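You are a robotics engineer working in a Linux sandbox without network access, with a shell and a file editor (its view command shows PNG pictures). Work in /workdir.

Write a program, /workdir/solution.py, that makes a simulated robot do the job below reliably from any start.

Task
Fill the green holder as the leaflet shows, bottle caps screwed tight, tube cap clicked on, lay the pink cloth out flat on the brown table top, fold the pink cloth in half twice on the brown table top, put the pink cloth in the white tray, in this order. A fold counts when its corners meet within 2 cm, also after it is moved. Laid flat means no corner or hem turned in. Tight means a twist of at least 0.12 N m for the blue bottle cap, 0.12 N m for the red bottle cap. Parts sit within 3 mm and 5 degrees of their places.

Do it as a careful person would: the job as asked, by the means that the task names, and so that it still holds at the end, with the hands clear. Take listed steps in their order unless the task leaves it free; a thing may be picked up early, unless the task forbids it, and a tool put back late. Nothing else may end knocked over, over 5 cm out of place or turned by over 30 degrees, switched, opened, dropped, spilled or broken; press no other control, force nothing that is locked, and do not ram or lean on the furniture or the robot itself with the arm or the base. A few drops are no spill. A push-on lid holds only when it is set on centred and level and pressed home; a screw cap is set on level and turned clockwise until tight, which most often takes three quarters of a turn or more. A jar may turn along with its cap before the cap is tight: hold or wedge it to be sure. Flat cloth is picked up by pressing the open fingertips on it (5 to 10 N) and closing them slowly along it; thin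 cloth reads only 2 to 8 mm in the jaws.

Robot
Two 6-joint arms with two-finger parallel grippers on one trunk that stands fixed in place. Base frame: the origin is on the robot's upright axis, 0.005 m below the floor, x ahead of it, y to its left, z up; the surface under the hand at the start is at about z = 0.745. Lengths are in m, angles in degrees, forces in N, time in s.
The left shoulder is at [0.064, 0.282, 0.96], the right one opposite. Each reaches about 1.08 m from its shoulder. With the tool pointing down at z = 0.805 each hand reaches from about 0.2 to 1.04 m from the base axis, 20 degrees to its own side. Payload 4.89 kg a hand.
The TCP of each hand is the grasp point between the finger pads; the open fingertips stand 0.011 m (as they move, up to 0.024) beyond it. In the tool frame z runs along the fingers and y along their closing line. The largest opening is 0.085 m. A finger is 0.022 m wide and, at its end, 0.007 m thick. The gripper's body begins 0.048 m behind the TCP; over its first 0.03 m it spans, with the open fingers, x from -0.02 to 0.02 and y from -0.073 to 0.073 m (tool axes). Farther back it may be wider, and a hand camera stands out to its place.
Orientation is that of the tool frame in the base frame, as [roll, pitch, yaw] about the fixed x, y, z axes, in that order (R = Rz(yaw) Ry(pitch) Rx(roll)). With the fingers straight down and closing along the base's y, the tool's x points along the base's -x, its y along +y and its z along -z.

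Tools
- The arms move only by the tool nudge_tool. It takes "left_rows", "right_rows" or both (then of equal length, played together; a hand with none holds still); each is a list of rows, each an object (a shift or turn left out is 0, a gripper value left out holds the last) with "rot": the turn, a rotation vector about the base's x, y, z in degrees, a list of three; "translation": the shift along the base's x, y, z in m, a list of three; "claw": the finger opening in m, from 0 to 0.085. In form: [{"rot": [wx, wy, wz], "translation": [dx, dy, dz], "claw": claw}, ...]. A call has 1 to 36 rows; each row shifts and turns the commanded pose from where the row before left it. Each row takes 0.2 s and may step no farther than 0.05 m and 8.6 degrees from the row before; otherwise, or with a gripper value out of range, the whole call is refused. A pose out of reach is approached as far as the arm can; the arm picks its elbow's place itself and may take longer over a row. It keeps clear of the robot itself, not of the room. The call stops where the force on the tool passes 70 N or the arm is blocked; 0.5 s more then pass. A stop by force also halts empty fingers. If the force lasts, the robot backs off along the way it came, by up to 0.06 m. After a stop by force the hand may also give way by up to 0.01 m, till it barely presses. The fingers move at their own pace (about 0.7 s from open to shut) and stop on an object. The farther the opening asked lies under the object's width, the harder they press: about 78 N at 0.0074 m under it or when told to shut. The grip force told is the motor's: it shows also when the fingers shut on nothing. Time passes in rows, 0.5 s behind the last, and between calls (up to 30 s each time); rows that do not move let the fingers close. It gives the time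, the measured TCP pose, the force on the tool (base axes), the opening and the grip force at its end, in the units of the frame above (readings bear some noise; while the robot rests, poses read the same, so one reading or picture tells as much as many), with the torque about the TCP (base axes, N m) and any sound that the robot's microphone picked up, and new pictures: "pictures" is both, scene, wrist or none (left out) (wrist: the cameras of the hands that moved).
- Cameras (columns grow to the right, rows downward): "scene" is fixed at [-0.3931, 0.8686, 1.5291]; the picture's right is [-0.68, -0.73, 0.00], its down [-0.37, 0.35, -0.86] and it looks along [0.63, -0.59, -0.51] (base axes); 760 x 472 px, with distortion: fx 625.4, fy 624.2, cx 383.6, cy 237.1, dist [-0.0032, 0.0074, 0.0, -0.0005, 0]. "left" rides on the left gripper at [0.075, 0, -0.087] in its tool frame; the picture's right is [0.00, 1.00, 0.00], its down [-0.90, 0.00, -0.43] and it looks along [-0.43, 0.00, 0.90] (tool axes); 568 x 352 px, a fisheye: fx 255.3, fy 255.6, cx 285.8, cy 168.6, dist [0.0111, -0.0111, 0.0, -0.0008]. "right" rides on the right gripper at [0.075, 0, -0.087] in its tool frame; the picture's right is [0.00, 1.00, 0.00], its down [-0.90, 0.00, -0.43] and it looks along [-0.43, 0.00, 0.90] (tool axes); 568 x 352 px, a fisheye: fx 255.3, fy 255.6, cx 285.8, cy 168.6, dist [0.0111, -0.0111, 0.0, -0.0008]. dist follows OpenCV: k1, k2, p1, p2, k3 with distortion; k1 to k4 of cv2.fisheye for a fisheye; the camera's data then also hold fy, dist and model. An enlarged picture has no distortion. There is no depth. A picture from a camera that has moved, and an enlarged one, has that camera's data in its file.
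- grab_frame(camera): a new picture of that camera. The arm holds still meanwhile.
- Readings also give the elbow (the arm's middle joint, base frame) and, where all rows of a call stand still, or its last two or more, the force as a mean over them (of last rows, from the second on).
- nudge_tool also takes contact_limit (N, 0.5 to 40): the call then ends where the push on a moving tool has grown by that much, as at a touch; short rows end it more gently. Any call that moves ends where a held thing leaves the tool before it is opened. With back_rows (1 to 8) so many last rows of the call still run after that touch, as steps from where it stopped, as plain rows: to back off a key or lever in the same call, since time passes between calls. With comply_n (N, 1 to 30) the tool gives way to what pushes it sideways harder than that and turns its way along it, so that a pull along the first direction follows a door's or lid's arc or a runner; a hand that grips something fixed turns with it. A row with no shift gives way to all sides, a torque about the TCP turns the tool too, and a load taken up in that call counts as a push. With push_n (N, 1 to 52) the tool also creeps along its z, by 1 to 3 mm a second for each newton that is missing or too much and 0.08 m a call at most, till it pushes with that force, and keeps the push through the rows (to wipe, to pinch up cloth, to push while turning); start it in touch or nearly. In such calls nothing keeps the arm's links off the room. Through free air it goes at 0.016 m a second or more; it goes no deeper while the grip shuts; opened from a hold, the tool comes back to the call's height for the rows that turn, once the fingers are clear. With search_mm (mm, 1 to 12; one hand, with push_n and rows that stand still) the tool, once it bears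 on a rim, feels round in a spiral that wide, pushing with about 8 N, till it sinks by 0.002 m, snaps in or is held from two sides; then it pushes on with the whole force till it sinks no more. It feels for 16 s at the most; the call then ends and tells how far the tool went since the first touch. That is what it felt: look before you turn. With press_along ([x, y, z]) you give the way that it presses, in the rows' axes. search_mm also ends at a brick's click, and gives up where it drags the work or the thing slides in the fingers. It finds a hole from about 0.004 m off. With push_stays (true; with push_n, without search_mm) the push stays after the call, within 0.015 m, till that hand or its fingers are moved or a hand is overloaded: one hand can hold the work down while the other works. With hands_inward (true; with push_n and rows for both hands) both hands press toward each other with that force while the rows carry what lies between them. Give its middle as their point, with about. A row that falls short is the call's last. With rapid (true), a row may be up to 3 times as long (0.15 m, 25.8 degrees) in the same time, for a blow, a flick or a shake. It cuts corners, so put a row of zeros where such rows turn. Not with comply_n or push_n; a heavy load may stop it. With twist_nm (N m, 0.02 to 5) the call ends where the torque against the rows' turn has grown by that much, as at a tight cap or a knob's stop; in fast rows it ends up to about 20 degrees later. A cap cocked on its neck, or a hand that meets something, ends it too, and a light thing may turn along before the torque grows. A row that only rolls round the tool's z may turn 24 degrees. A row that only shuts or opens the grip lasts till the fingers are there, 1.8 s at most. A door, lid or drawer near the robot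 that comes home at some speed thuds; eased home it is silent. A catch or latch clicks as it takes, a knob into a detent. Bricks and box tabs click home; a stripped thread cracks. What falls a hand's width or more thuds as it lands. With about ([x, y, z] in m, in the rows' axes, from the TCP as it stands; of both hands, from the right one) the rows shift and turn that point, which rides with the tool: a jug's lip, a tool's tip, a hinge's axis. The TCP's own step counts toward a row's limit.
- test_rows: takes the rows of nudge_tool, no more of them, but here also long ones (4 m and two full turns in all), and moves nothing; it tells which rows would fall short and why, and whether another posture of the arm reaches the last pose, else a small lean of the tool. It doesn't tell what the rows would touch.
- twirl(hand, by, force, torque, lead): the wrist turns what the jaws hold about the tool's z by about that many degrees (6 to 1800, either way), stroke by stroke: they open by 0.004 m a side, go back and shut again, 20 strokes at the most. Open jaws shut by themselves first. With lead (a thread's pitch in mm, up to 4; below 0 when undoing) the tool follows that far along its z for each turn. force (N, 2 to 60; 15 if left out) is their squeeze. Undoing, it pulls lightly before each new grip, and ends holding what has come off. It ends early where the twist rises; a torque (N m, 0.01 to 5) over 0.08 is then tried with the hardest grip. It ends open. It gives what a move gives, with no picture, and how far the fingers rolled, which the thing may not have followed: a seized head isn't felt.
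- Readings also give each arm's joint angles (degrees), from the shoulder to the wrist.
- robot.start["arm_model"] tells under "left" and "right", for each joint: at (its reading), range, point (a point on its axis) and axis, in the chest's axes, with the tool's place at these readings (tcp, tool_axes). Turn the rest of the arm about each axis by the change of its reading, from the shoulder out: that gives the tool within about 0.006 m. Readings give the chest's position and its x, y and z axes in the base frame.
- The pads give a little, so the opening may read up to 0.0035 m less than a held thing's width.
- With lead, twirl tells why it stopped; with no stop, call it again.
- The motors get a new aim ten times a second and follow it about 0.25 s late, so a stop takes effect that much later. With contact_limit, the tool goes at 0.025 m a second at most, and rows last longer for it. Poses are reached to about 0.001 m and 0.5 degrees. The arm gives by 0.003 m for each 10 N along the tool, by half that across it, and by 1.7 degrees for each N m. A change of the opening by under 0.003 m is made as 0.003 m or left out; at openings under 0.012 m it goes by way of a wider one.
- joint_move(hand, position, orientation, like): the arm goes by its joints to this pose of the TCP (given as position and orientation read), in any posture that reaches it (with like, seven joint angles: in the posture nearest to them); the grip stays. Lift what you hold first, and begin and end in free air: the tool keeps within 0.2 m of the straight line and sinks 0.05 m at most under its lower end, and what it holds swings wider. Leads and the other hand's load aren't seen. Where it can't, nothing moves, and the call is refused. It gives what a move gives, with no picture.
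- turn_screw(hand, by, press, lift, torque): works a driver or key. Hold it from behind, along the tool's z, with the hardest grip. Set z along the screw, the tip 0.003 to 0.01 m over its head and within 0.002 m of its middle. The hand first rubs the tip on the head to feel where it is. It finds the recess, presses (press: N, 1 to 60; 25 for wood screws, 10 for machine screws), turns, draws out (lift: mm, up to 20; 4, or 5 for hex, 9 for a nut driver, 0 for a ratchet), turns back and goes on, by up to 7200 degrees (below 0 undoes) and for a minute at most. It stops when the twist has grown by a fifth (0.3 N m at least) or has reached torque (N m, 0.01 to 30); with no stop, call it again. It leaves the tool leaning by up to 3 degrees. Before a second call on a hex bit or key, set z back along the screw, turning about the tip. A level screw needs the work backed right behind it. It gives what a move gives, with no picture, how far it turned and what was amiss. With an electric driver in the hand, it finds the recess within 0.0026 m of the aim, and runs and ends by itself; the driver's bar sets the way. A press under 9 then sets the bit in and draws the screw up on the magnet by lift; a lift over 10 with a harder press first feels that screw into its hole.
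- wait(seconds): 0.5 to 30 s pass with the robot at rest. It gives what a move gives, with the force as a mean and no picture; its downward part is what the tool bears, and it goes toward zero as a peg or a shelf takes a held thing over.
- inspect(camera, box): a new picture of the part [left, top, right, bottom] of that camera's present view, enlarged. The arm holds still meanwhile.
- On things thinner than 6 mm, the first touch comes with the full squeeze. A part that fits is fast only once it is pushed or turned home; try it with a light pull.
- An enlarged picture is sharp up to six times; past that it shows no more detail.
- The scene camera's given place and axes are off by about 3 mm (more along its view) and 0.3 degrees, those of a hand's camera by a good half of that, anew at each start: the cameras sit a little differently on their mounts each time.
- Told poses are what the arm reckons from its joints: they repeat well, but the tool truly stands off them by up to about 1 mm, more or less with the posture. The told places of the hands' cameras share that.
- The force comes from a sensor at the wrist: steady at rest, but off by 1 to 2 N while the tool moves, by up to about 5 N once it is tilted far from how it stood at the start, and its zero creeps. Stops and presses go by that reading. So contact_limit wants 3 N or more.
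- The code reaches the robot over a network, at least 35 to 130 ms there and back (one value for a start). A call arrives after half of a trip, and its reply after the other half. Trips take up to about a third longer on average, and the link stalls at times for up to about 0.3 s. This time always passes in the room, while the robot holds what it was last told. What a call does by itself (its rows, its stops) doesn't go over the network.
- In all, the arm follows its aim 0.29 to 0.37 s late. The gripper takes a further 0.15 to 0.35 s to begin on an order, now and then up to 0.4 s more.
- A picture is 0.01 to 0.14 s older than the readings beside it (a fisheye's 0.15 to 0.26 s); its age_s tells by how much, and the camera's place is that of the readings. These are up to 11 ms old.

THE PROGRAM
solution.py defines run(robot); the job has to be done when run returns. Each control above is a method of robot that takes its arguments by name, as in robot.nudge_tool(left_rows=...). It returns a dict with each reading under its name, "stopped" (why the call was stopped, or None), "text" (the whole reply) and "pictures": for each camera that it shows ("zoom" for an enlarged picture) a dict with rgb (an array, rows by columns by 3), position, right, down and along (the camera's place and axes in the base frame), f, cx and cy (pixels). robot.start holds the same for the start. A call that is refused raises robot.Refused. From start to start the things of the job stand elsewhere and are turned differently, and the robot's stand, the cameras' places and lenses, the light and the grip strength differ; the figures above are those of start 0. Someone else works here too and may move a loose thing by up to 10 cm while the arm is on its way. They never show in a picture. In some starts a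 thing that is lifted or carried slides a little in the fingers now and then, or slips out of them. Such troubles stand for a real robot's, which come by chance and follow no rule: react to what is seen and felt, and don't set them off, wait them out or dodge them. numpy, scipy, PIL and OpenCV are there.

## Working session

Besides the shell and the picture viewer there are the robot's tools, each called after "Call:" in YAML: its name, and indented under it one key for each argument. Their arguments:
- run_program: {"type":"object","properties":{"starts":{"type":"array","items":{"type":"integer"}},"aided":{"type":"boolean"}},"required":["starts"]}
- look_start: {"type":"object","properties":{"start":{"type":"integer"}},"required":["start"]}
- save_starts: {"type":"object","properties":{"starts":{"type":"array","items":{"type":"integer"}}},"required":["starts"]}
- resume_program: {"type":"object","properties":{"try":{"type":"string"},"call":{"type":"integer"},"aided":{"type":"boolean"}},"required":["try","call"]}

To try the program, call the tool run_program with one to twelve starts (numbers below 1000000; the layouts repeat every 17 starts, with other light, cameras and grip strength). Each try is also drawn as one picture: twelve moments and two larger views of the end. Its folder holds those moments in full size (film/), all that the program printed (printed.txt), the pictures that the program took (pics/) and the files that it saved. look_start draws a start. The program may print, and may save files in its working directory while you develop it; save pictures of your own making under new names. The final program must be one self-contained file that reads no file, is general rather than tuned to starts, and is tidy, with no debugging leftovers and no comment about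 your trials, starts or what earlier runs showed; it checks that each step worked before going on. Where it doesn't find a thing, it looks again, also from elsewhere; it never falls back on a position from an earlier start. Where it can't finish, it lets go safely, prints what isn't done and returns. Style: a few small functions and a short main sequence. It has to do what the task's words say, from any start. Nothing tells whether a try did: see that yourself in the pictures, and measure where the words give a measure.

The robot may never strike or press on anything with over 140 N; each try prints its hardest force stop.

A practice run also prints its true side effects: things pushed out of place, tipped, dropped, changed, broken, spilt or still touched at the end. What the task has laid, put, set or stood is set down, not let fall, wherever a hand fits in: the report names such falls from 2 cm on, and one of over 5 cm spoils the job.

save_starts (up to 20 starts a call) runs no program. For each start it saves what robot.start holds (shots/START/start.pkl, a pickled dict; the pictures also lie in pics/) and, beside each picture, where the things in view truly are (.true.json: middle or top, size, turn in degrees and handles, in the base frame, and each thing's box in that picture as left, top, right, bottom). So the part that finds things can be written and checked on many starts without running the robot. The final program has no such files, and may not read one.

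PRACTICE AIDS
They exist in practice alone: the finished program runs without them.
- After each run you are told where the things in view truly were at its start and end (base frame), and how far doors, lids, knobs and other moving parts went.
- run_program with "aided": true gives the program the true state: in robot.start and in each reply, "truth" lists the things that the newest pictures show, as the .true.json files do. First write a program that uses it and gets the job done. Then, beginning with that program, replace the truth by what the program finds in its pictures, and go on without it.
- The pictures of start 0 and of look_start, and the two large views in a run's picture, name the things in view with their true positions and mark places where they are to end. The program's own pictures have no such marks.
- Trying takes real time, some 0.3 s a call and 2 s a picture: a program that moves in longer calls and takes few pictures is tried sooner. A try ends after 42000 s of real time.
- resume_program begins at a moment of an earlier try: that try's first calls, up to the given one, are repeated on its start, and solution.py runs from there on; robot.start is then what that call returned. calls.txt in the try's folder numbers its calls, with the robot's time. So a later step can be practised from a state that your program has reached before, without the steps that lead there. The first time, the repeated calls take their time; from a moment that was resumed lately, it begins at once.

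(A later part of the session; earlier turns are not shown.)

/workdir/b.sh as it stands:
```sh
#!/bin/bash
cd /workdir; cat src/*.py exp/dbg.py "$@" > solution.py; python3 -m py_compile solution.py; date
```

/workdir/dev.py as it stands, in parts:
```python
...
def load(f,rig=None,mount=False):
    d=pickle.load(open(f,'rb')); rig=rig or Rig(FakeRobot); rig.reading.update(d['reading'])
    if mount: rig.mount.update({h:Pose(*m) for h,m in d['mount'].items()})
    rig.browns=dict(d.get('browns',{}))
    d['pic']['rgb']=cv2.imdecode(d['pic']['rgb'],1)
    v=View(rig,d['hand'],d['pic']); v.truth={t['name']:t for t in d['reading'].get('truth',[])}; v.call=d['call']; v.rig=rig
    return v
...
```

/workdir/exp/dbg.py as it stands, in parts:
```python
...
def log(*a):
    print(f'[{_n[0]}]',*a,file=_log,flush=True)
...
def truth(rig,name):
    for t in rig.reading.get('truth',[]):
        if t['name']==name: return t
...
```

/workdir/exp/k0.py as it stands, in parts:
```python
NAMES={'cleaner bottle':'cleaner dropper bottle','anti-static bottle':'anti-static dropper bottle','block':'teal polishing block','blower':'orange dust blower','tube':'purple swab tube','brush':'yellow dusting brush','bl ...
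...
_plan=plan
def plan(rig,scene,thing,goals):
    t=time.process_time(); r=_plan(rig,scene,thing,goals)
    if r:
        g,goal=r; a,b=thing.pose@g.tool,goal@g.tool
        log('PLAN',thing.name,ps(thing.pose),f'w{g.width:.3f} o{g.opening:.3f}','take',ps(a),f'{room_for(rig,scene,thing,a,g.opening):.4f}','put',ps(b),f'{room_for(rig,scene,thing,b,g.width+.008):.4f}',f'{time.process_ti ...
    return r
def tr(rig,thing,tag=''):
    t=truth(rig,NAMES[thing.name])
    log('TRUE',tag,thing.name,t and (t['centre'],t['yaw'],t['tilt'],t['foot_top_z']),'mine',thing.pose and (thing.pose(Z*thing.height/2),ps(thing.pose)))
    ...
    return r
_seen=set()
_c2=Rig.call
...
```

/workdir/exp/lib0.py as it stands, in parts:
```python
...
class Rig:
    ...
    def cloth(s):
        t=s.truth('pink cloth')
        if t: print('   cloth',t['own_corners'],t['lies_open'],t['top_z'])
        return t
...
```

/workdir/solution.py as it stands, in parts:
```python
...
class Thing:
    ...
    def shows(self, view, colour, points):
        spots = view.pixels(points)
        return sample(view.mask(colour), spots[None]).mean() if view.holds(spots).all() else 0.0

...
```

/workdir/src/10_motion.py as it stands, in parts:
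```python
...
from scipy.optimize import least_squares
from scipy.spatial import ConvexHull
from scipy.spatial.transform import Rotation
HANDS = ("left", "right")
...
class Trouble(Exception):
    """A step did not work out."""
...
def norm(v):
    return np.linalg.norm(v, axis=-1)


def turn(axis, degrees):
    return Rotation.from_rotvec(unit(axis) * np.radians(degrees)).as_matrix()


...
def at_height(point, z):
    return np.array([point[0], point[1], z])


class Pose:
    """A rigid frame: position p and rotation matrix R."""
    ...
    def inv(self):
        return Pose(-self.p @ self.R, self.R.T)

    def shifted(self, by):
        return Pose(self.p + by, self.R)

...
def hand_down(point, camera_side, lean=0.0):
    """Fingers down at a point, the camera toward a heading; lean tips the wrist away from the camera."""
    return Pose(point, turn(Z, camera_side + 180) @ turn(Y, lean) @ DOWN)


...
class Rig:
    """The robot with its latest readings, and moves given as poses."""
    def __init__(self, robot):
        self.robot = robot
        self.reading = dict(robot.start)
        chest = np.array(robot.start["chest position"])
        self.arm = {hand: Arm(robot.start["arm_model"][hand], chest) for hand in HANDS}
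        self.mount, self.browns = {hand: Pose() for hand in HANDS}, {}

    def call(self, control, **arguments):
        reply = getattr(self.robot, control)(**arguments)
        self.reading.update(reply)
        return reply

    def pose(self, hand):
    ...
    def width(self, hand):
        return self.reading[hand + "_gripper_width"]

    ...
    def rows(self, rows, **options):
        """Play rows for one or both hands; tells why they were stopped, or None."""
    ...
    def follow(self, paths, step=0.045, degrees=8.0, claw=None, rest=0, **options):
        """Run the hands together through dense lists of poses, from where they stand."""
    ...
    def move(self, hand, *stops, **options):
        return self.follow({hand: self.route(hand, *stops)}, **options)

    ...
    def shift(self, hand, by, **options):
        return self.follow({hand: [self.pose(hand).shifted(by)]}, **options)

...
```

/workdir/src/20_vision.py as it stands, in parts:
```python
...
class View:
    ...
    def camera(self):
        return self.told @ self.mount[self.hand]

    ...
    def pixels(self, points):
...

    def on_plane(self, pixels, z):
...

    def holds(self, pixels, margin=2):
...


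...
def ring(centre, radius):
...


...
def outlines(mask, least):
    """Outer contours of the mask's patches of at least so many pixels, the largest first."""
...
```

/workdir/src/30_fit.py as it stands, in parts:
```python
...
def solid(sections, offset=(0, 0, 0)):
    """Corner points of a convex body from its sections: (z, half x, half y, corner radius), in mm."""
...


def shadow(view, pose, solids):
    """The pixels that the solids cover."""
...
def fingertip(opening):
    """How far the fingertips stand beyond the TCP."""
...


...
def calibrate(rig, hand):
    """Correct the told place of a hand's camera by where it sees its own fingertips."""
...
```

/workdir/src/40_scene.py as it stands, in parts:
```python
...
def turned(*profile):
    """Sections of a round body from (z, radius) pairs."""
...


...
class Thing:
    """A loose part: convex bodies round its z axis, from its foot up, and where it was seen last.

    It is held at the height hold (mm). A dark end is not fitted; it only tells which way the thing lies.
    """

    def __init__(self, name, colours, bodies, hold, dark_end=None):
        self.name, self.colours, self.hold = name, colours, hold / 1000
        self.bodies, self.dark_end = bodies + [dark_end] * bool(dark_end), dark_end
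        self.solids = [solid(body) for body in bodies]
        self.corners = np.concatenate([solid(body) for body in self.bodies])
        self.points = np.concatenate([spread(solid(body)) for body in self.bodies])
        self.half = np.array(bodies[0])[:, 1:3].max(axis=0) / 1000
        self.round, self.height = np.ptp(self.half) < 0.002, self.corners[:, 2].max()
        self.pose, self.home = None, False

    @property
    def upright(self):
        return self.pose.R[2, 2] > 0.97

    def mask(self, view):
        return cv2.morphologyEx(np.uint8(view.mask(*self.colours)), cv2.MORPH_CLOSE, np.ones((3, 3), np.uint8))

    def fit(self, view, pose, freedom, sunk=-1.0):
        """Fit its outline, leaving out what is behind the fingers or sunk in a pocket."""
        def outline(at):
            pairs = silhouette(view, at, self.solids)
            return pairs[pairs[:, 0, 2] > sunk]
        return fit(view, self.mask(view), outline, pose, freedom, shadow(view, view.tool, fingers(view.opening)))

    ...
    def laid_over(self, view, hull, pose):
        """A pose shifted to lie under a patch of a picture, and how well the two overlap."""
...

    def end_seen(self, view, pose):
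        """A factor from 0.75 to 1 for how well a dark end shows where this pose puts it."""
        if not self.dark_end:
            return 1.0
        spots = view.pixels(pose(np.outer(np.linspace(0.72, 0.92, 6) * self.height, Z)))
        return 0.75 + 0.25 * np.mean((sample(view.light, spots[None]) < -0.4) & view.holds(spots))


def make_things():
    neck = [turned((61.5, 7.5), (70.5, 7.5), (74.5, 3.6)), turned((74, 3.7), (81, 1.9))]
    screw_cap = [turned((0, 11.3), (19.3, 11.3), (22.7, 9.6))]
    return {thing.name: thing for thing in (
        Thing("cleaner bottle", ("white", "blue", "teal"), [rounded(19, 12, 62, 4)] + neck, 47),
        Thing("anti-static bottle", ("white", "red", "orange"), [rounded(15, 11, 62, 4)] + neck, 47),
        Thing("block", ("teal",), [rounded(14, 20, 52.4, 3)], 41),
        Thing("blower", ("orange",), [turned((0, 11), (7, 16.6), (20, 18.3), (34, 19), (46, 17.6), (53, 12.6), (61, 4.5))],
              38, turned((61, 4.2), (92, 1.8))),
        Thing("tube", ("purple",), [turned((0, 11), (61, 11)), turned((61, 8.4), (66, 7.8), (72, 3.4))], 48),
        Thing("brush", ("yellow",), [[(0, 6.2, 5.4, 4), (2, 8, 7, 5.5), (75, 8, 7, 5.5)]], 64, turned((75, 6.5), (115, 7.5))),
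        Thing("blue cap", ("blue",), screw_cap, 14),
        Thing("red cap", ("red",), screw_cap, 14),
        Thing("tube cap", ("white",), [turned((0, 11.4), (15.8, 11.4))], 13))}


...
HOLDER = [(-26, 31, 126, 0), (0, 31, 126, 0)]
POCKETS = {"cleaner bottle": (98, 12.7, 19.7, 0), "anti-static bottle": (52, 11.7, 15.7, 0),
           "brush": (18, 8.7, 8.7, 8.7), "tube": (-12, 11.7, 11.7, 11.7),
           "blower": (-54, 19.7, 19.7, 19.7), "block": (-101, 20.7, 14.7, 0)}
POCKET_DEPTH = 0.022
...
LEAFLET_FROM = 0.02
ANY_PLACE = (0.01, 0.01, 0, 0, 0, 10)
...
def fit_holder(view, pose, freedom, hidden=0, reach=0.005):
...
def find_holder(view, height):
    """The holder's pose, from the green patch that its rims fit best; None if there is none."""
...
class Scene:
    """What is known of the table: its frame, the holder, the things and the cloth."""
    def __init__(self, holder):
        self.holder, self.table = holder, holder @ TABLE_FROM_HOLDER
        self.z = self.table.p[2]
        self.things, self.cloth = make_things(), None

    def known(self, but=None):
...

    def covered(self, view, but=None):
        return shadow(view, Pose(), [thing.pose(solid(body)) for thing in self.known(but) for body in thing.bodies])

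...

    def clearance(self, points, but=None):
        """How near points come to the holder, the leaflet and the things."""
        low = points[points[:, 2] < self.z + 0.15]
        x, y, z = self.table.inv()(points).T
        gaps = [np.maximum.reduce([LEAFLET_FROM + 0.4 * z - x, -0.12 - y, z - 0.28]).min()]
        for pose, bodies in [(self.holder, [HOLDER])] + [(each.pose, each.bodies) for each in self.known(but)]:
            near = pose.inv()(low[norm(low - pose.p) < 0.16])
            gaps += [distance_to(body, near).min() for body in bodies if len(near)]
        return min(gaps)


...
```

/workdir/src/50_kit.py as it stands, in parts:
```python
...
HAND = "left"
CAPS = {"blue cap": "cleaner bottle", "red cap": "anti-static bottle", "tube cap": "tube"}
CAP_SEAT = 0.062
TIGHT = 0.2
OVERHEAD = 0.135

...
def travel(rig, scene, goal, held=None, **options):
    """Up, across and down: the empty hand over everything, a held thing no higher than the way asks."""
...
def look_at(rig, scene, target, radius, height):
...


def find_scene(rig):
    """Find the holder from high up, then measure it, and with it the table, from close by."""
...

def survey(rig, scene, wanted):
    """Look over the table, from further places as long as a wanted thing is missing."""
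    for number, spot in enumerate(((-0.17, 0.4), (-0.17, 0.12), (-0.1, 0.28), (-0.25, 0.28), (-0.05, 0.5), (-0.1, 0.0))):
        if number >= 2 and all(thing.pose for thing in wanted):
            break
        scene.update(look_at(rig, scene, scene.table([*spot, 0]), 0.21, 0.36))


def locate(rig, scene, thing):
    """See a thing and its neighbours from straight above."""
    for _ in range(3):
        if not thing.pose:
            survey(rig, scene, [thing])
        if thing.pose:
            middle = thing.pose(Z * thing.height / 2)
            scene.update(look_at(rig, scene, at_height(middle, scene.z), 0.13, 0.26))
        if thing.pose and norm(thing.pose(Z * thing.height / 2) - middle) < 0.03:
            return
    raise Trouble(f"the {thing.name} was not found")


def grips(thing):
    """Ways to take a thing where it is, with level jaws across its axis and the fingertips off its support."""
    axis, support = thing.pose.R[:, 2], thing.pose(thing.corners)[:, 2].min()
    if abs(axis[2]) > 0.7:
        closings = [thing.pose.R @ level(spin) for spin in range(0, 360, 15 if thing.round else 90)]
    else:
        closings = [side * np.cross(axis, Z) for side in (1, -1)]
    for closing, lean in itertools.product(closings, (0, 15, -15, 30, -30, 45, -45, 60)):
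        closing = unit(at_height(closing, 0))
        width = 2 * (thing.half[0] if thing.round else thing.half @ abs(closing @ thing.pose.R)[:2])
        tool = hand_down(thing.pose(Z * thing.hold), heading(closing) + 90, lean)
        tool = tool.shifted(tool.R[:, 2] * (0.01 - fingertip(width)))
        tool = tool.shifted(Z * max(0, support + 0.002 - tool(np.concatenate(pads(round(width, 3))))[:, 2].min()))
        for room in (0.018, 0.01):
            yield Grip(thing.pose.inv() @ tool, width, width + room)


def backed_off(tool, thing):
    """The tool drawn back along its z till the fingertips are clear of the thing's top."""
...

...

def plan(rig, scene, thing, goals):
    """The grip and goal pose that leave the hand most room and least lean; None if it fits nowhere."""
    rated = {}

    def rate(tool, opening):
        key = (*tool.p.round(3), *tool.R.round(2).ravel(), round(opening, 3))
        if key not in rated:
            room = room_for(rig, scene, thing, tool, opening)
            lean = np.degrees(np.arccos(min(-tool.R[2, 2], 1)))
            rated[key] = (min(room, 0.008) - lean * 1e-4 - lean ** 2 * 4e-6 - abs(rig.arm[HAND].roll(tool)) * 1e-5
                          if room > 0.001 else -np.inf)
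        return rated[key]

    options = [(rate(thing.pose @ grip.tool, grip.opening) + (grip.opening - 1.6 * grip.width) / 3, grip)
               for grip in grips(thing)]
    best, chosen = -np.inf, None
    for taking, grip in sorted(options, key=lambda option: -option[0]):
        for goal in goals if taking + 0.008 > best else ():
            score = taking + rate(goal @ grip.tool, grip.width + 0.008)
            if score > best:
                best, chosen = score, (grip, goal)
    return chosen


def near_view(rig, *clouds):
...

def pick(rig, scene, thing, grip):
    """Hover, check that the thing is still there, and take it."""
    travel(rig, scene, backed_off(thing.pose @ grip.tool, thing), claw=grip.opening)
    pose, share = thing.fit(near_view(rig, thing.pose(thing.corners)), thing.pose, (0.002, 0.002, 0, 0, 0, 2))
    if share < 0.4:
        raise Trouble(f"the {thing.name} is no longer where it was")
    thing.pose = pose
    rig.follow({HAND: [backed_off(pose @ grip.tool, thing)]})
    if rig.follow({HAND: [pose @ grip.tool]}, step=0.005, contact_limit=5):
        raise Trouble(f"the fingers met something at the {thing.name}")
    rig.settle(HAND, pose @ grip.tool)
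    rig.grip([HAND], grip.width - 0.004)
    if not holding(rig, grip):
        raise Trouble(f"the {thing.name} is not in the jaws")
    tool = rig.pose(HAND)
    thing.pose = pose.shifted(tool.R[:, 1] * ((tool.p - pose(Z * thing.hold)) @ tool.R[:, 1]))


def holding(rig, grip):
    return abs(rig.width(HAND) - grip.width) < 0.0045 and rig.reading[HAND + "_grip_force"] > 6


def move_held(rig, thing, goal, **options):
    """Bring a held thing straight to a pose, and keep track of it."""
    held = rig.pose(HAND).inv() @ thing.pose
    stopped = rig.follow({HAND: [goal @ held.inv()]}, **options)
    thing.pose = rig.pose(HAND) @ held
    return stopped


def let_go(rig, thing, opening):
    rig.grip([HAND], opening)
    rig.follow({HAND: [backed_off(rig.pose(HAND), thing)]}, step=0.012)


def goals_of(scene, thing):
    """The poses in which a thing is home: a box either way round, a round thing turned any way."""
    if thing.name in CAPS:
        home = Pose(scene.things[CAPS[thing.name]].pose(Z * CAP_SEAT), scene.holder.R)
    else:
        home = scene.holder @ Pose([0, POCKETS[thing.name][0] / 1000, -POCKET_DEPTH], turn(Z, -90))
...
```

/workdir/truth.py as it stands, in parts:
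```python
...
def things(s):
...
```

```bash
cd /workdir && python3 - <<'E'
p='src/40_scene.py'; s=open(p).read()
s=s.replace('        self.pose, self.home = None, False\n','        self.pose, self.trust, self.home = None, 0.0, False\n')
s=s.replace('''    def mask(self, view):
        return cv2.morph''','''    @property
    def middle(self):
        return self.pose(Z * self.height / 2)

    def mask(self, view):
        return cv2.morph''')
s=s.replace('''    def end_seen(self, view, pose):''','''    def shows(self, view, pose, *colours):
        """How much of its place in a picture has one of the colours."""
        place = cv2.erode(shadow(view, pose, self.solids), np.ones((3, 3), np.uint8)) > 0
        return view.mask(*colours)[place].sum() / max(place.sum(), 1)

    def sighting(self, view, guess):
        """The fitted pose on the table, and how far outline and colours bear it out."""
        pose, share = self.fit(view, guess, ANY_PLACE)
        tint = self.shows(view, pose, *self.colours) ** 0.5 * min(1, self.shows(view, pose, self.colours[0]) / 0.35)
        whole = view.holds(view.pixels(pose(np.concatenate(self.solids)))).mean()
        return pose, share * tint * whole * self.end_seen(view, pose) * (1 if self.dark_end or pose.R[2, 2] > 0.9 else 0.9)

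    def end_seen(self, view, pose):''')
a=s.index('    def covered(self'); b=s.index('    def clearance(')
s=s[:a]+'''    def covered(self, view, things):
        return shadow(view, Pose(), [thing.pose(solid(body)) for thing in things for body in thing.bodies])

    def bare(self, view):
        """The pixels that show the table top in front of the leaflet, without the holder and what it holds."""
        area = [self.table([x, y, 0]) for x in (-0.338, LEAFLET_FROM) for y in (-0.22, 0.588)]
        taken = shadow(view, self.holder, [solid(HOLDER)]) | self.covered(view, [t for t in self.known() if t.home])
        return shadow(view, Pose(), [np.array(area)]) & ~taken

    def guesses(self, view, thing):
        """Resting poses that might explain a patch of the thing's colours."""
        mask = cv2.morphologyEx(thing.mask(view) & self.bare(view), cv2.MORPH_OPEN, np.ones((3, 3), np.uint8))
        for patch in outlines(mask, (0.012 * view.f / (view.camera.p[2] - self.z)) ** 2):
            hull, spot = cv2.convexHull(np.float32(patch)), view.on_plane(patch.mean(axis=0), self.z)[0]
            for rests in thing.rests():
                laid = sorted((thing.laid_over(view, hull, rest.shifted(spot)) for rest in rests), key=lambda g: -g[1])
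                yield from (pose for pose, overlap in laid[:3] if overlap > 0.5)

    def update(self, view):
        """Give each loose thing the place that a view, or else an earlier one, bears out best."""
        loose, sightings = [thing for thing in self.things.values() if not thing.home], []
        for thing in loose:
            guesses, thing.trust = list(self.guesses(view, thing)), thing.trust * 0.8
            if thing.pose and view.holds(view.pixels(thing.pose(thing.corners)), 8).all():
                guesses, thing.trust = guesses + [thing.pose], 0.0
                if thing.shows(view, thing.pose, "brown") > 0.5:
                    thing.pose = None
            sightings += [(*thing.sighting(view, guess), thing) for guess in guesses]
        for pose, trust, thing in sorted(sightings, key=lambda sighting: -sighting[1]):
            middle = pose(Z * thing.height / 2)
            rivals = [thing] + [other for other in loose if other.pose and norm((other.middle - middle)[:2]) < 0.019]
            if trust > max(0.55, *(rival.trust for rival in rivals)):
                for rival in rivals:
                    rival.pose, rival.trust = None, 0.0
                thing.pose, thing.trust = pose, trust
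        self.note_cloth(view)

    def note_cloth(self, view):
        pink = cv2.erode(np.uint8(view.mask("pink")) & self.bare(view), np.ones((7, 7), np.uint8))
        points = view.on_plane(np.argwhere(pink[::5, ::5])[:, ::-1] * 5, self.z + 0.01)
        self.cloth = np.r_[self.cloth[~view.holds(view.pixels(self.cloth))], points]

'''+s[b:]
s=s.replace('self.things, self.cloth = make_things(), None','self.things, self.cloth = make_things(), np.empty((0, 3))')
s=s.replace('''        """How near points come to the holder, the leaflet and the things."""''','''        """How near points come to the holder, the leaflet and the things; the cloth may be brushed."""''')
s=s.replace('''        return min(gaps)
''','''        lowest = low[low[:, 2] < self.z + 0.025]
        if len(lowest) and len(self.cloth):
            gaps.append(0.002 + KDTree(self.cloth[:, :2]).query(lowest[:, :2])[0].min() / 2)
        return min(gaps)
''')
open(p,'w').write(s)

p='src/10_motion.py'; s=open(p).read()
s=s.replace('import ConvexHull','import ConvexHull, KDTree')
s=s.replace('self.mount, self.browns = {hand: Pose() for hand in HANDS}, {}','self.mount, self.browns, self.heard = {hand: Pose() for hand in HANDS}, {}, ""')
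s=s.replace('''        self.reading.update(reply)
        return reply''','''        self.reading.update(reply)
        self.heard += str(reply.get("heard", ""))
        return reply''')
open(p,'w').write(s)
E
cat > t4.py <<'E'
from dev import *
import time,sys
exec(open('exp/k0.py').read().split('\n')[0])
for s in (0,16,7,22):
    v=load(f'runs/014_start{s}/view003.pkl',mount=True)
    h=find_holder(v,v.truth['blue bottle cap']['foot_top_z'][0]+0.026); h,sh=fit_holder(v,h,(0.005,0.005,0.01,0,0,2))
    sc=Scene(h)
    for k in (4,5,6,7):
        v=load(f'runs/014_start{s}/view{k:03d}.pkl',mount=True); t0=time.time(); sc.update(v)
        print(s,k,round(time.time()-t0,1),' '.join(f"{n[:6]}:{th.trust:.2f}{'' if norm(th.middle-v.truth[NAMES[n]]['centre'])<.008 else '!!'}" for n,th in sc.things.items() if th.pose))
E
python3 t4.py
```

```text
0 4 2.4 cleane:0.95 anti-s:0.97 block:0.99 tube:0.99 brush:0.87 red ca:1.00 tube c:1.00
0 5 1.9 cleane:0.76 anti-s:0.78 block:0.99 blower:0.88 tube:0.79 brush:0.70 blue c:0.99 red ca:1.00 tube c:1.00
0 6 1.9 cleane:0.78 anti-s:0.88 block:0.79 blower:0.71 tube:0.63 brush:0.75 blue c:0.79 red ca:1.00 tube c:0.80
0 7 0.9 cleane:0.93 anti-s:0.71 block:0.64 blower:0.57 tube:0.51 brush:0.60 blue c:0.63 red ca:0.80 tube c:0.64
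16 4 1.7 cleane:0.98 blower:0.92 tube:0.97 brush:0.90 blue c:0.97 tube c:0.78
16 5 2.0 cleane:0.99 anti-s:0.94 block:0.99 blower:0.74 tube:0.78 brush:0.72 blue c:0.78 red ca:0.99 tube c:1.00
16 6 2.5 cleane:0.92 anti-s:0.75 block:0.79 blower:0.59 tube:0.96 brush:0.58 blue c:0.68 red ca:1.00 tube c:1.00
16 7 2.9 cleane:0.97 anti-s:0.96 block:0.98 blower:0.47 tube:0.99 brush:0.46 blue c:0.98 red ca:1.00 tube c:0.98
7 4 1.7 blower:0.93 tube:0.97 brush:0.87 blue c:0.94 red ca:0.97 tube c:0.90
7 5 2.0 cleane:0.96 block:0.98 blower:0.75 tube:0.78 brush:0.70 blue c:0.75 red ca:0.78 tube c:0.69
7 6 2.8 cleane:0.97 anti-s:0.66 block:0.78 blower:0.60 tube:0.98 brush:0.88 blue c:0.97 red ca:0.61 tube c:0.62
7 7 2.5 cleane:0.77 anti-s:0.85 block:0.98 blower:0.48 tube:0.99 brush:0.91 blue c:0.88 red ca:0.98 tube c:0.70
22 4 2.6 cleane:1.00 block:0.99 blower:0.95 brush:0.87 blue c:0.98 red ca:1.00 tube c:0.62!!
22 5 2.5 cleane:0.80 anti-s:0.84 block:0.80 blower:0.76 tube:0.99 brush:0.80 blue c:0.78 red ca:0.80 tube c:0.59
22 6 2.3 cleane:0.98 anti-s:0.88 block:0.64 blower:0.61 tube:1.00 brush:0.87 blue c:0.99 red ca:1.00 tube c:0.47
22 7 3.3 cleane:1.00 anti-s:0.71 block:1.00 blower:0.65!! tube:1.00 brush:0.87 blue c:0.98 red ca:1.00 tube c:0.81
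```

```bash
cd /workdir && python3 - <<'E'
p='src/40_scene.py'; s=open(p).read()
s=s.replace('if trust > max(0.55, *','if trust > max(0.6, *')
s=s.replace('''    It is held at the height hold (mm). A dark end''','''    It is held at the height hold, squeezed by give (mm). A dark end''')
s=s.replace('''is not fitted; it only tells which way the thing lies.''','''is not fitted; it only tells how the thing lies.''')
s=s.replace('''    def __init__(self, name, colours, bodies, hold, dark_end=None):
        self.name, self.colours, self.hold = name, colours, hold / 1000''','''    def __init__(self, name, colours, bodies, hold, dark_end=None, give=4):
        self.name, self.colours, self.hold, self.give = name, colours, hold / 1000, give / 1000''')
s=s.replace("38, turned((61, 4.2), (92, 1.8))),","38, turned((61, 4.2), (92, 1.8)), give=8),")
open(p,'w').write(s)

p='src/50_kit.py'; s=open(p).read()
a=s.index('def survey('); b=s.index('def grips(')
s=s[:a]+'''def survey(rig, scene, wanted):
    """Look over the table, from further places as long as a wanted thing is missing."""
    spots = ((-0.17, 0.4), (-0.17, 0.12), (-0.33, 0.15), (-0.33, 0.42), (-0.2, 0.58), (-0.03, 0.5), (-0.03, 0.2), (-0.1, -0.05))
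    for number, spot in enumerate(spots):
        if number >= 2 and all(thing.pose for thing in wanted):
            break
        scene.update(look_at(rig, scene, scene.table([*spot, 0]), 0.21, 0.36))


def locate(rig, scene, thing):
    """See a thing and its neighbours from straight above."""
    for _ in range(4):
        if not thing.pose:
            survey(rig, scene, [thing])
        if not thing.pose:
            break
        middle = thing.middle
        scene.update(look_at(rig, scene, at_height(middle, scene.z), 0.14, 0.26))
        if thing.trust < 0.6:
            thing.pose = None
        elif norm(thing.middle - middle) < 0.03:
            return
    raise Trouble(f"the {thing.name} was not found")


'''+s[b:]
s=s.replace('''def plan(rig, scene, thing, goals):
    """The grip and goal pose''','''def plan(rig, scene, thing, ways, goals):
    """The grip and goal pose''')
s=s.replace('''               for grip in grips(thing)]''','''               for grip in ways]''')
a=s.index('def pick(')
s=s[:a]+'''def pick(rig, scene, thing, grip):
    """Hover, check that the thing is still there, and take it."""
    travel(rig, scene, backed_off(thing.pose @ grip.tool, thing), claw=grip.opening)
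    pose, share = thing.fit(near_view(rig, thing.pose(thing.corners)), thing.pose, (0.002, 0.002, 0, 0, 0, 2))
    if share < 0.4:
        raise Trouble(f"the {thing.name} is no longer where it was")
    thing.pose = pose
    rig.follow({HAND: [backed_off(pose @ grip.tool, thing)]})
    if rig.follow({HAND: [pose @ grip.tool]}, step=0.005, contact_limit=5):
        raise Trouble(f"the fingers met something at the {thing.name}")
    rig.grip([HAND], grip.width - thing.give)
    if not holding(rig, thing, grip):
        raise Trouble(f"the {thing.name} is not in the jaws")
    tool = rig.pose(HAND)
    thing.pose = pose.shifted(tool.R[:, 1] * ((tool.p - pose(Z * thing.hold)) @ tool.R[:, 1]))


def holding(rig, thing, grip):
    return abs(rig.width(HAND) - grip.width) < thing.give + 0.0005 and rig.reading[HAND + "_grip_force"] > 4


def move_held(rig, thing, goal, **options):
    """Bring a held thing straight to a pose, and keep track of it."""
    held = rig.pose(HAND).inv() @ thing.pose
    stopped = rig.follow({HAND: [goal @ held.inv()]}, **options)
    thing.pose = rig.pose(HAND) @ held
    return stopped


def carry(rig, scene, thing, goal):
    travel(rig, scene, goal @ thing.pose.inv() @ rig.pose(HAND), thing)


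def let_go(rig, thing, grip):
    rig.grip([HAND], grip.width + 0.008)
    rig.follow({HAND: [backed_off(rig.pose(HAND), thing)]}, step=0.012, rest=2)


def set_down(rig, scene, thing, grip, place):
    carry(rig, scene, thing, place.shifted(Z * 0.02))
    move_held(rig, thing, place.shifted(-Z * 0.005), step=0.003, contact_limit=4)
    let_go(rig, thing, grip)
    thing.pose = place


def goals_of(scene, thing):
    """The poses in which a thing is home: a box either way round, a round thing turned any way."""
    if thing.name in CAPS:
        home = Pose(scene.things[CAPS[thing.name]].pose(Z * CAP_SEAT), scene.holder.R)
    else:
        home = scene.holder @ Pose([0, POCKETS[thing.name][0] / 1000, -POCKET_DEPTH], turn(Z, -90))
    spins = range(0, 360, 15 if thing.round else 180)
    return [home @ Pose(R=turn(Z, spin)) for spin in spins]


def free_places(scene, thing):
    """Resting poses at the roomiest spot near a thing: upright, or lying if it is too slim to stand."""
    spots = [scene.table([x, y, 0]) for x in np.arange(-0.28, -0.13, 0.02) for y in np.arange(0.1, 0.52, 0.02)]
    room = lambda spot: scene.clearance(np.array([spot + Z * 0.01]), thing)
    spot = max(spots, key=lambda spot: min(room(spot), 0.08) - 0.05 * norm(spot - thing.pose.p))
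    rest = list(thing.rests())[int(thing.height > 8 * thing.half[0])][0]
    rest = rest.shifted(-at_height(rest(Z * thing.height / 2), 0))
    return [Pose(spot, turn(Z, yaw)) @ rest for yaw in range(0, 360, 30)]


def line_up(rig, scene, thing, goal, above):
    """Hold the thing over its place, going by the holder as the hand sees it from there."""
    carry(rig, scene, thing, goal.shifted(Z * above))
    view = near_view(rig, thing.pose(thing.corners), ring(at_height(goal.p, scene.holder.p[2]), 0.05))
    seen, share = fit_holder(view, scene.holder, (0.002, 0.002, 0.0005, 0, 0, 0), scene.covered(view, scene.known()))
    goal = goal.shifted((seen.p - scene.holder.p) * (share > 0.4))
    move_held(rig, thing, goal.shifted(Z * above))
    return goal


def lower_home(rig, thing, goal, slack):
    """Lower a held thing till it sits; feel for the opening if it lands on the rim."""
    move_held(rig, thing, goal.shifted(-Z * 0.003), step=0.003, contact_limit=6)
    if thing.pose.p[2] > goal.p[2] + slack:
        held = rig.pose(HAND).inv() @ thing.pose
        rig.rows({HAND: [{}] * 3}, push_n=10, search_mm=4, press_along=[0, 0, -1])
        thing.pose = rig.pose(HAND) @ held
    if thing.pose.p[2] > goal.p[2] + slack:
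        raise Trouble(f"the {thing.name} does not go in")


def touch_top(rig, thing):
    """Put the closed fingertips on a thing's top; tells how far it stands above where it should."""
    top = thing.pose(Z * (thing.height + fingertip(0)))
    rig.follow({HAND: [Pose(top + Z * 0.013, rig.pose(HAND).R)]}, claw=0, rest=3)
    rig.shift(HAND, -Z * 0.018, step=0.002, contact_limit=5)
    return rig.pose(HAND).p[2] - top[2]


def screw_tight(rig, cap, grip):
    """Turn a cap that has been set on till it is tight, and feel whether it has gone all the way down."""
    hold = rig.pose(HAND)
    stopped = rig.call("twirl", hand=HAND, by=1200, force=15, torque=TIGHT, lead=PITCH)["stopped"]
    let_go(rig, cap, grip)
    if abs(touch_top(rig, cap)) < 0.003 and "torque" in (stopped or ""):
        return
    rig.shift(HAND, Z * 0.01, claw=grip.opening, rest=2)
    rig.move(HAND, hold, step=0.005)
    rig.call("twirl", hand=HAND, by=-1000, force=15, lead=-PITCH)
    rig.grip([HAND], grip.width - cap.give)
    cap.pose = rig.pose(HAND) @ grip.tool.inv()
    raise Trouble(f"the {cap.name} did not screw down tight")


def click_on(rig, cap, grip):
    """Press a cap that has been set on with the closed fingertips till it clicks."""
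    hold = rig.pose(HAND)
    let_go(rig, cap, grip)
    touch_top(rig, cap)
    rig.rows({HAND: [{}] * 12}, push_n=52, press_along=[0, 0, -1])
    if "snap" in rig.heard:
        return
    rig.shift(HAND, Z * 0.025, claw=grip.opening, rest=2)
    rig.move(HAND, hold, step=0.005)
    rig.grip([HAND], grip.width - cap.give)
    raise Trouble(f"the {cap.name} did not click")


def seen_home(rig, scene, thing):
    """Whether the thing shows upright in its place, from the hand as it stands or else from farther up."""
    sunk = POCKET_DEPTH + 0.002 if thing.name in POCKETS else -1.0
    for look in (lambda: near_view(rig, thing.pose(thing.corners)), lambda: look_at(rig, scene, thing.middle, 0.07, 0.22)):
        pose, share = thing.fit(look(), thing.pose, (0.0015, 0.0015, 0, 2, 2, 0), sunk)
        if share > 0.5 and norm(pose.p - thing.pose.p) < 0.005 and pose.R[2, 2] > np.cos(np.radians(6)):
            return True
    return False


def install(rig, scene, thing):
    """Take a thing from the table and seat it; where no grip allows that, move it to a free spot instead."""
    locate(rig, scene, thing)
    ways = list(grips(thing))
    straight = [grip for grip in ways if thing.name not in CAPS or grip.tool.R[2, 2] < -0.999]
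    direct = plan(rig, scene, thing, straight, goals_of(scene, thing))
    grip, goal = direct or plan(rig, scene, thing, ways, free_places(scene, thing)) or (None, None)
    if not grip:
        raise Trouble(f"the hand has no room to take the {thing.name}")
    pick(rig, scene, thing, grip)
    if not direct:
        return set_down(rig, scene, thing, grip, goal)
    origin, rig.heard = thing.pose, ""
    depth = scene.things[CAPS[thing.name]].height - CAP_SEAT if thing.name in CAPS else POCKET_DEPTH
    try:
        goal = line_up(rig, scene, thing, goal, depth + 0.007)
        lower_home(rig, thing, goal, depth * 0.55)
        if not holding(rig, thing, grip):
            raise Trouble(f"the {thing.name} has left the jaws")
        thing.pose = goal
        {"blue cap": screw_tight, "red cap": screw_tight, "tube cap": click_on}.get(thing.name, let_go)(rig, thing, grip)
    except Trouble:
        if holding(rig, thing, grip):
            set_down(rig, scene, thing, grip, origin)
        raise
    thing.home = thing.name in CAPS or seen_home(rig, scene, thing)


def fill_holder(rig, scene):
    survey(rig, scene, scene.things.values())
    for name in LEAFLET_ORDER:
        thing = scene.things[name]
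        for _ in range(6):
            try:
                install(rig, scene, thing)
            except Trouble as trouble:
                print("Trying again:", trouble)
                rig.shift(HAND, Z * 0.04, claw=rig.width(HAND) + 0.006)
            if thing.home:
                break
        else:
            raise Trouble(f"the {name} is not in its place")
'''
s=s.replace('''CAP_SEAT = 0.062
TIGHT = 0.2
''','''LEAFLET_ORDER = ("cleaner bottle", "anti-static bottle", "blue cap", "red cap", "tube", "brush", "tube cap", "block", "blower")
CAP_SEAT = 0.062
PITCH = 3.0
TIGHT = 0.2
''')
open(p,'w').write(s)

p='exp/k0.py'; s=open(p).read()
s=s[:s.index('_seen=set()')]
s=s.replace('def plan(rig,scene,thing,goals):','def plan(rig,scene,thing,ways,goals):').replace('_plan(rig,scene,thing,goals)','_plan(rig,scene,thing,ways,goals)')
s+='''
_tt=touch_top
def touch_top(rig,thing):
    r=_tt(rig,thing); log('TOP',thing.name,round(r*1000,1)); return r
_lh=lower_home
def lower_home(rig,thing,goal,slack):
    try: _lh(rig,thing,goal,slack)
    finally: log('SEAT',thing.name,np.round((thing.pose.p-goal.p)*1000,1))
_pr=print
def print(*a,**k):
    if not k: log('PRINT',*a)
    _pr(*a,**k)
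_up=Scene.update
def _upd(self,view):
    _up(self,view); log('  SCENE v',view.id,' '.join(f"{n[:6]}:{th.trust:.2f}{'' if th.upright else 'L'}" for n,th in self.things.items() if th.pose and not th.home))
Scene.update=_upd
'''
open(p,'w').write(s)
E
cat > exp/e8.py <<'E'
def run(robot):
    rig=Rig(robot)
    for h in HANDS: log(calibrate(rig,h),rig.mount[h].p)
    rig.move('right',hand_down([0.45,-0.45,1.05],180))
    scene=find_scene(rig); log('z',scene.z)
    try: fill_holder(rig,scene)
    except Trouble as t: print('FAILED',t)
    look_at(rig,scene,scene.holder.p,.15,.26); rig.call('grab_frame',camera='left')
    for th in scene.things.values(): tr(rig,th,'end')
    log('END',_n[0])
E
./b.sh exp/k0.py exp/e8.py
```

```text
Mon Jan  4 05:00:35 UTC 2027
```

```bash
cd /workdir && sed -i 's/"red cap", "tube", "brush", "tube cap"/"red cap", "brush", "tube", "tube cap"/' src/50_kit.py && ./b.sh exp/k0.py exp/e8.py
```

```text
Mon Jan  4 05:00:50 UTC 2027
```

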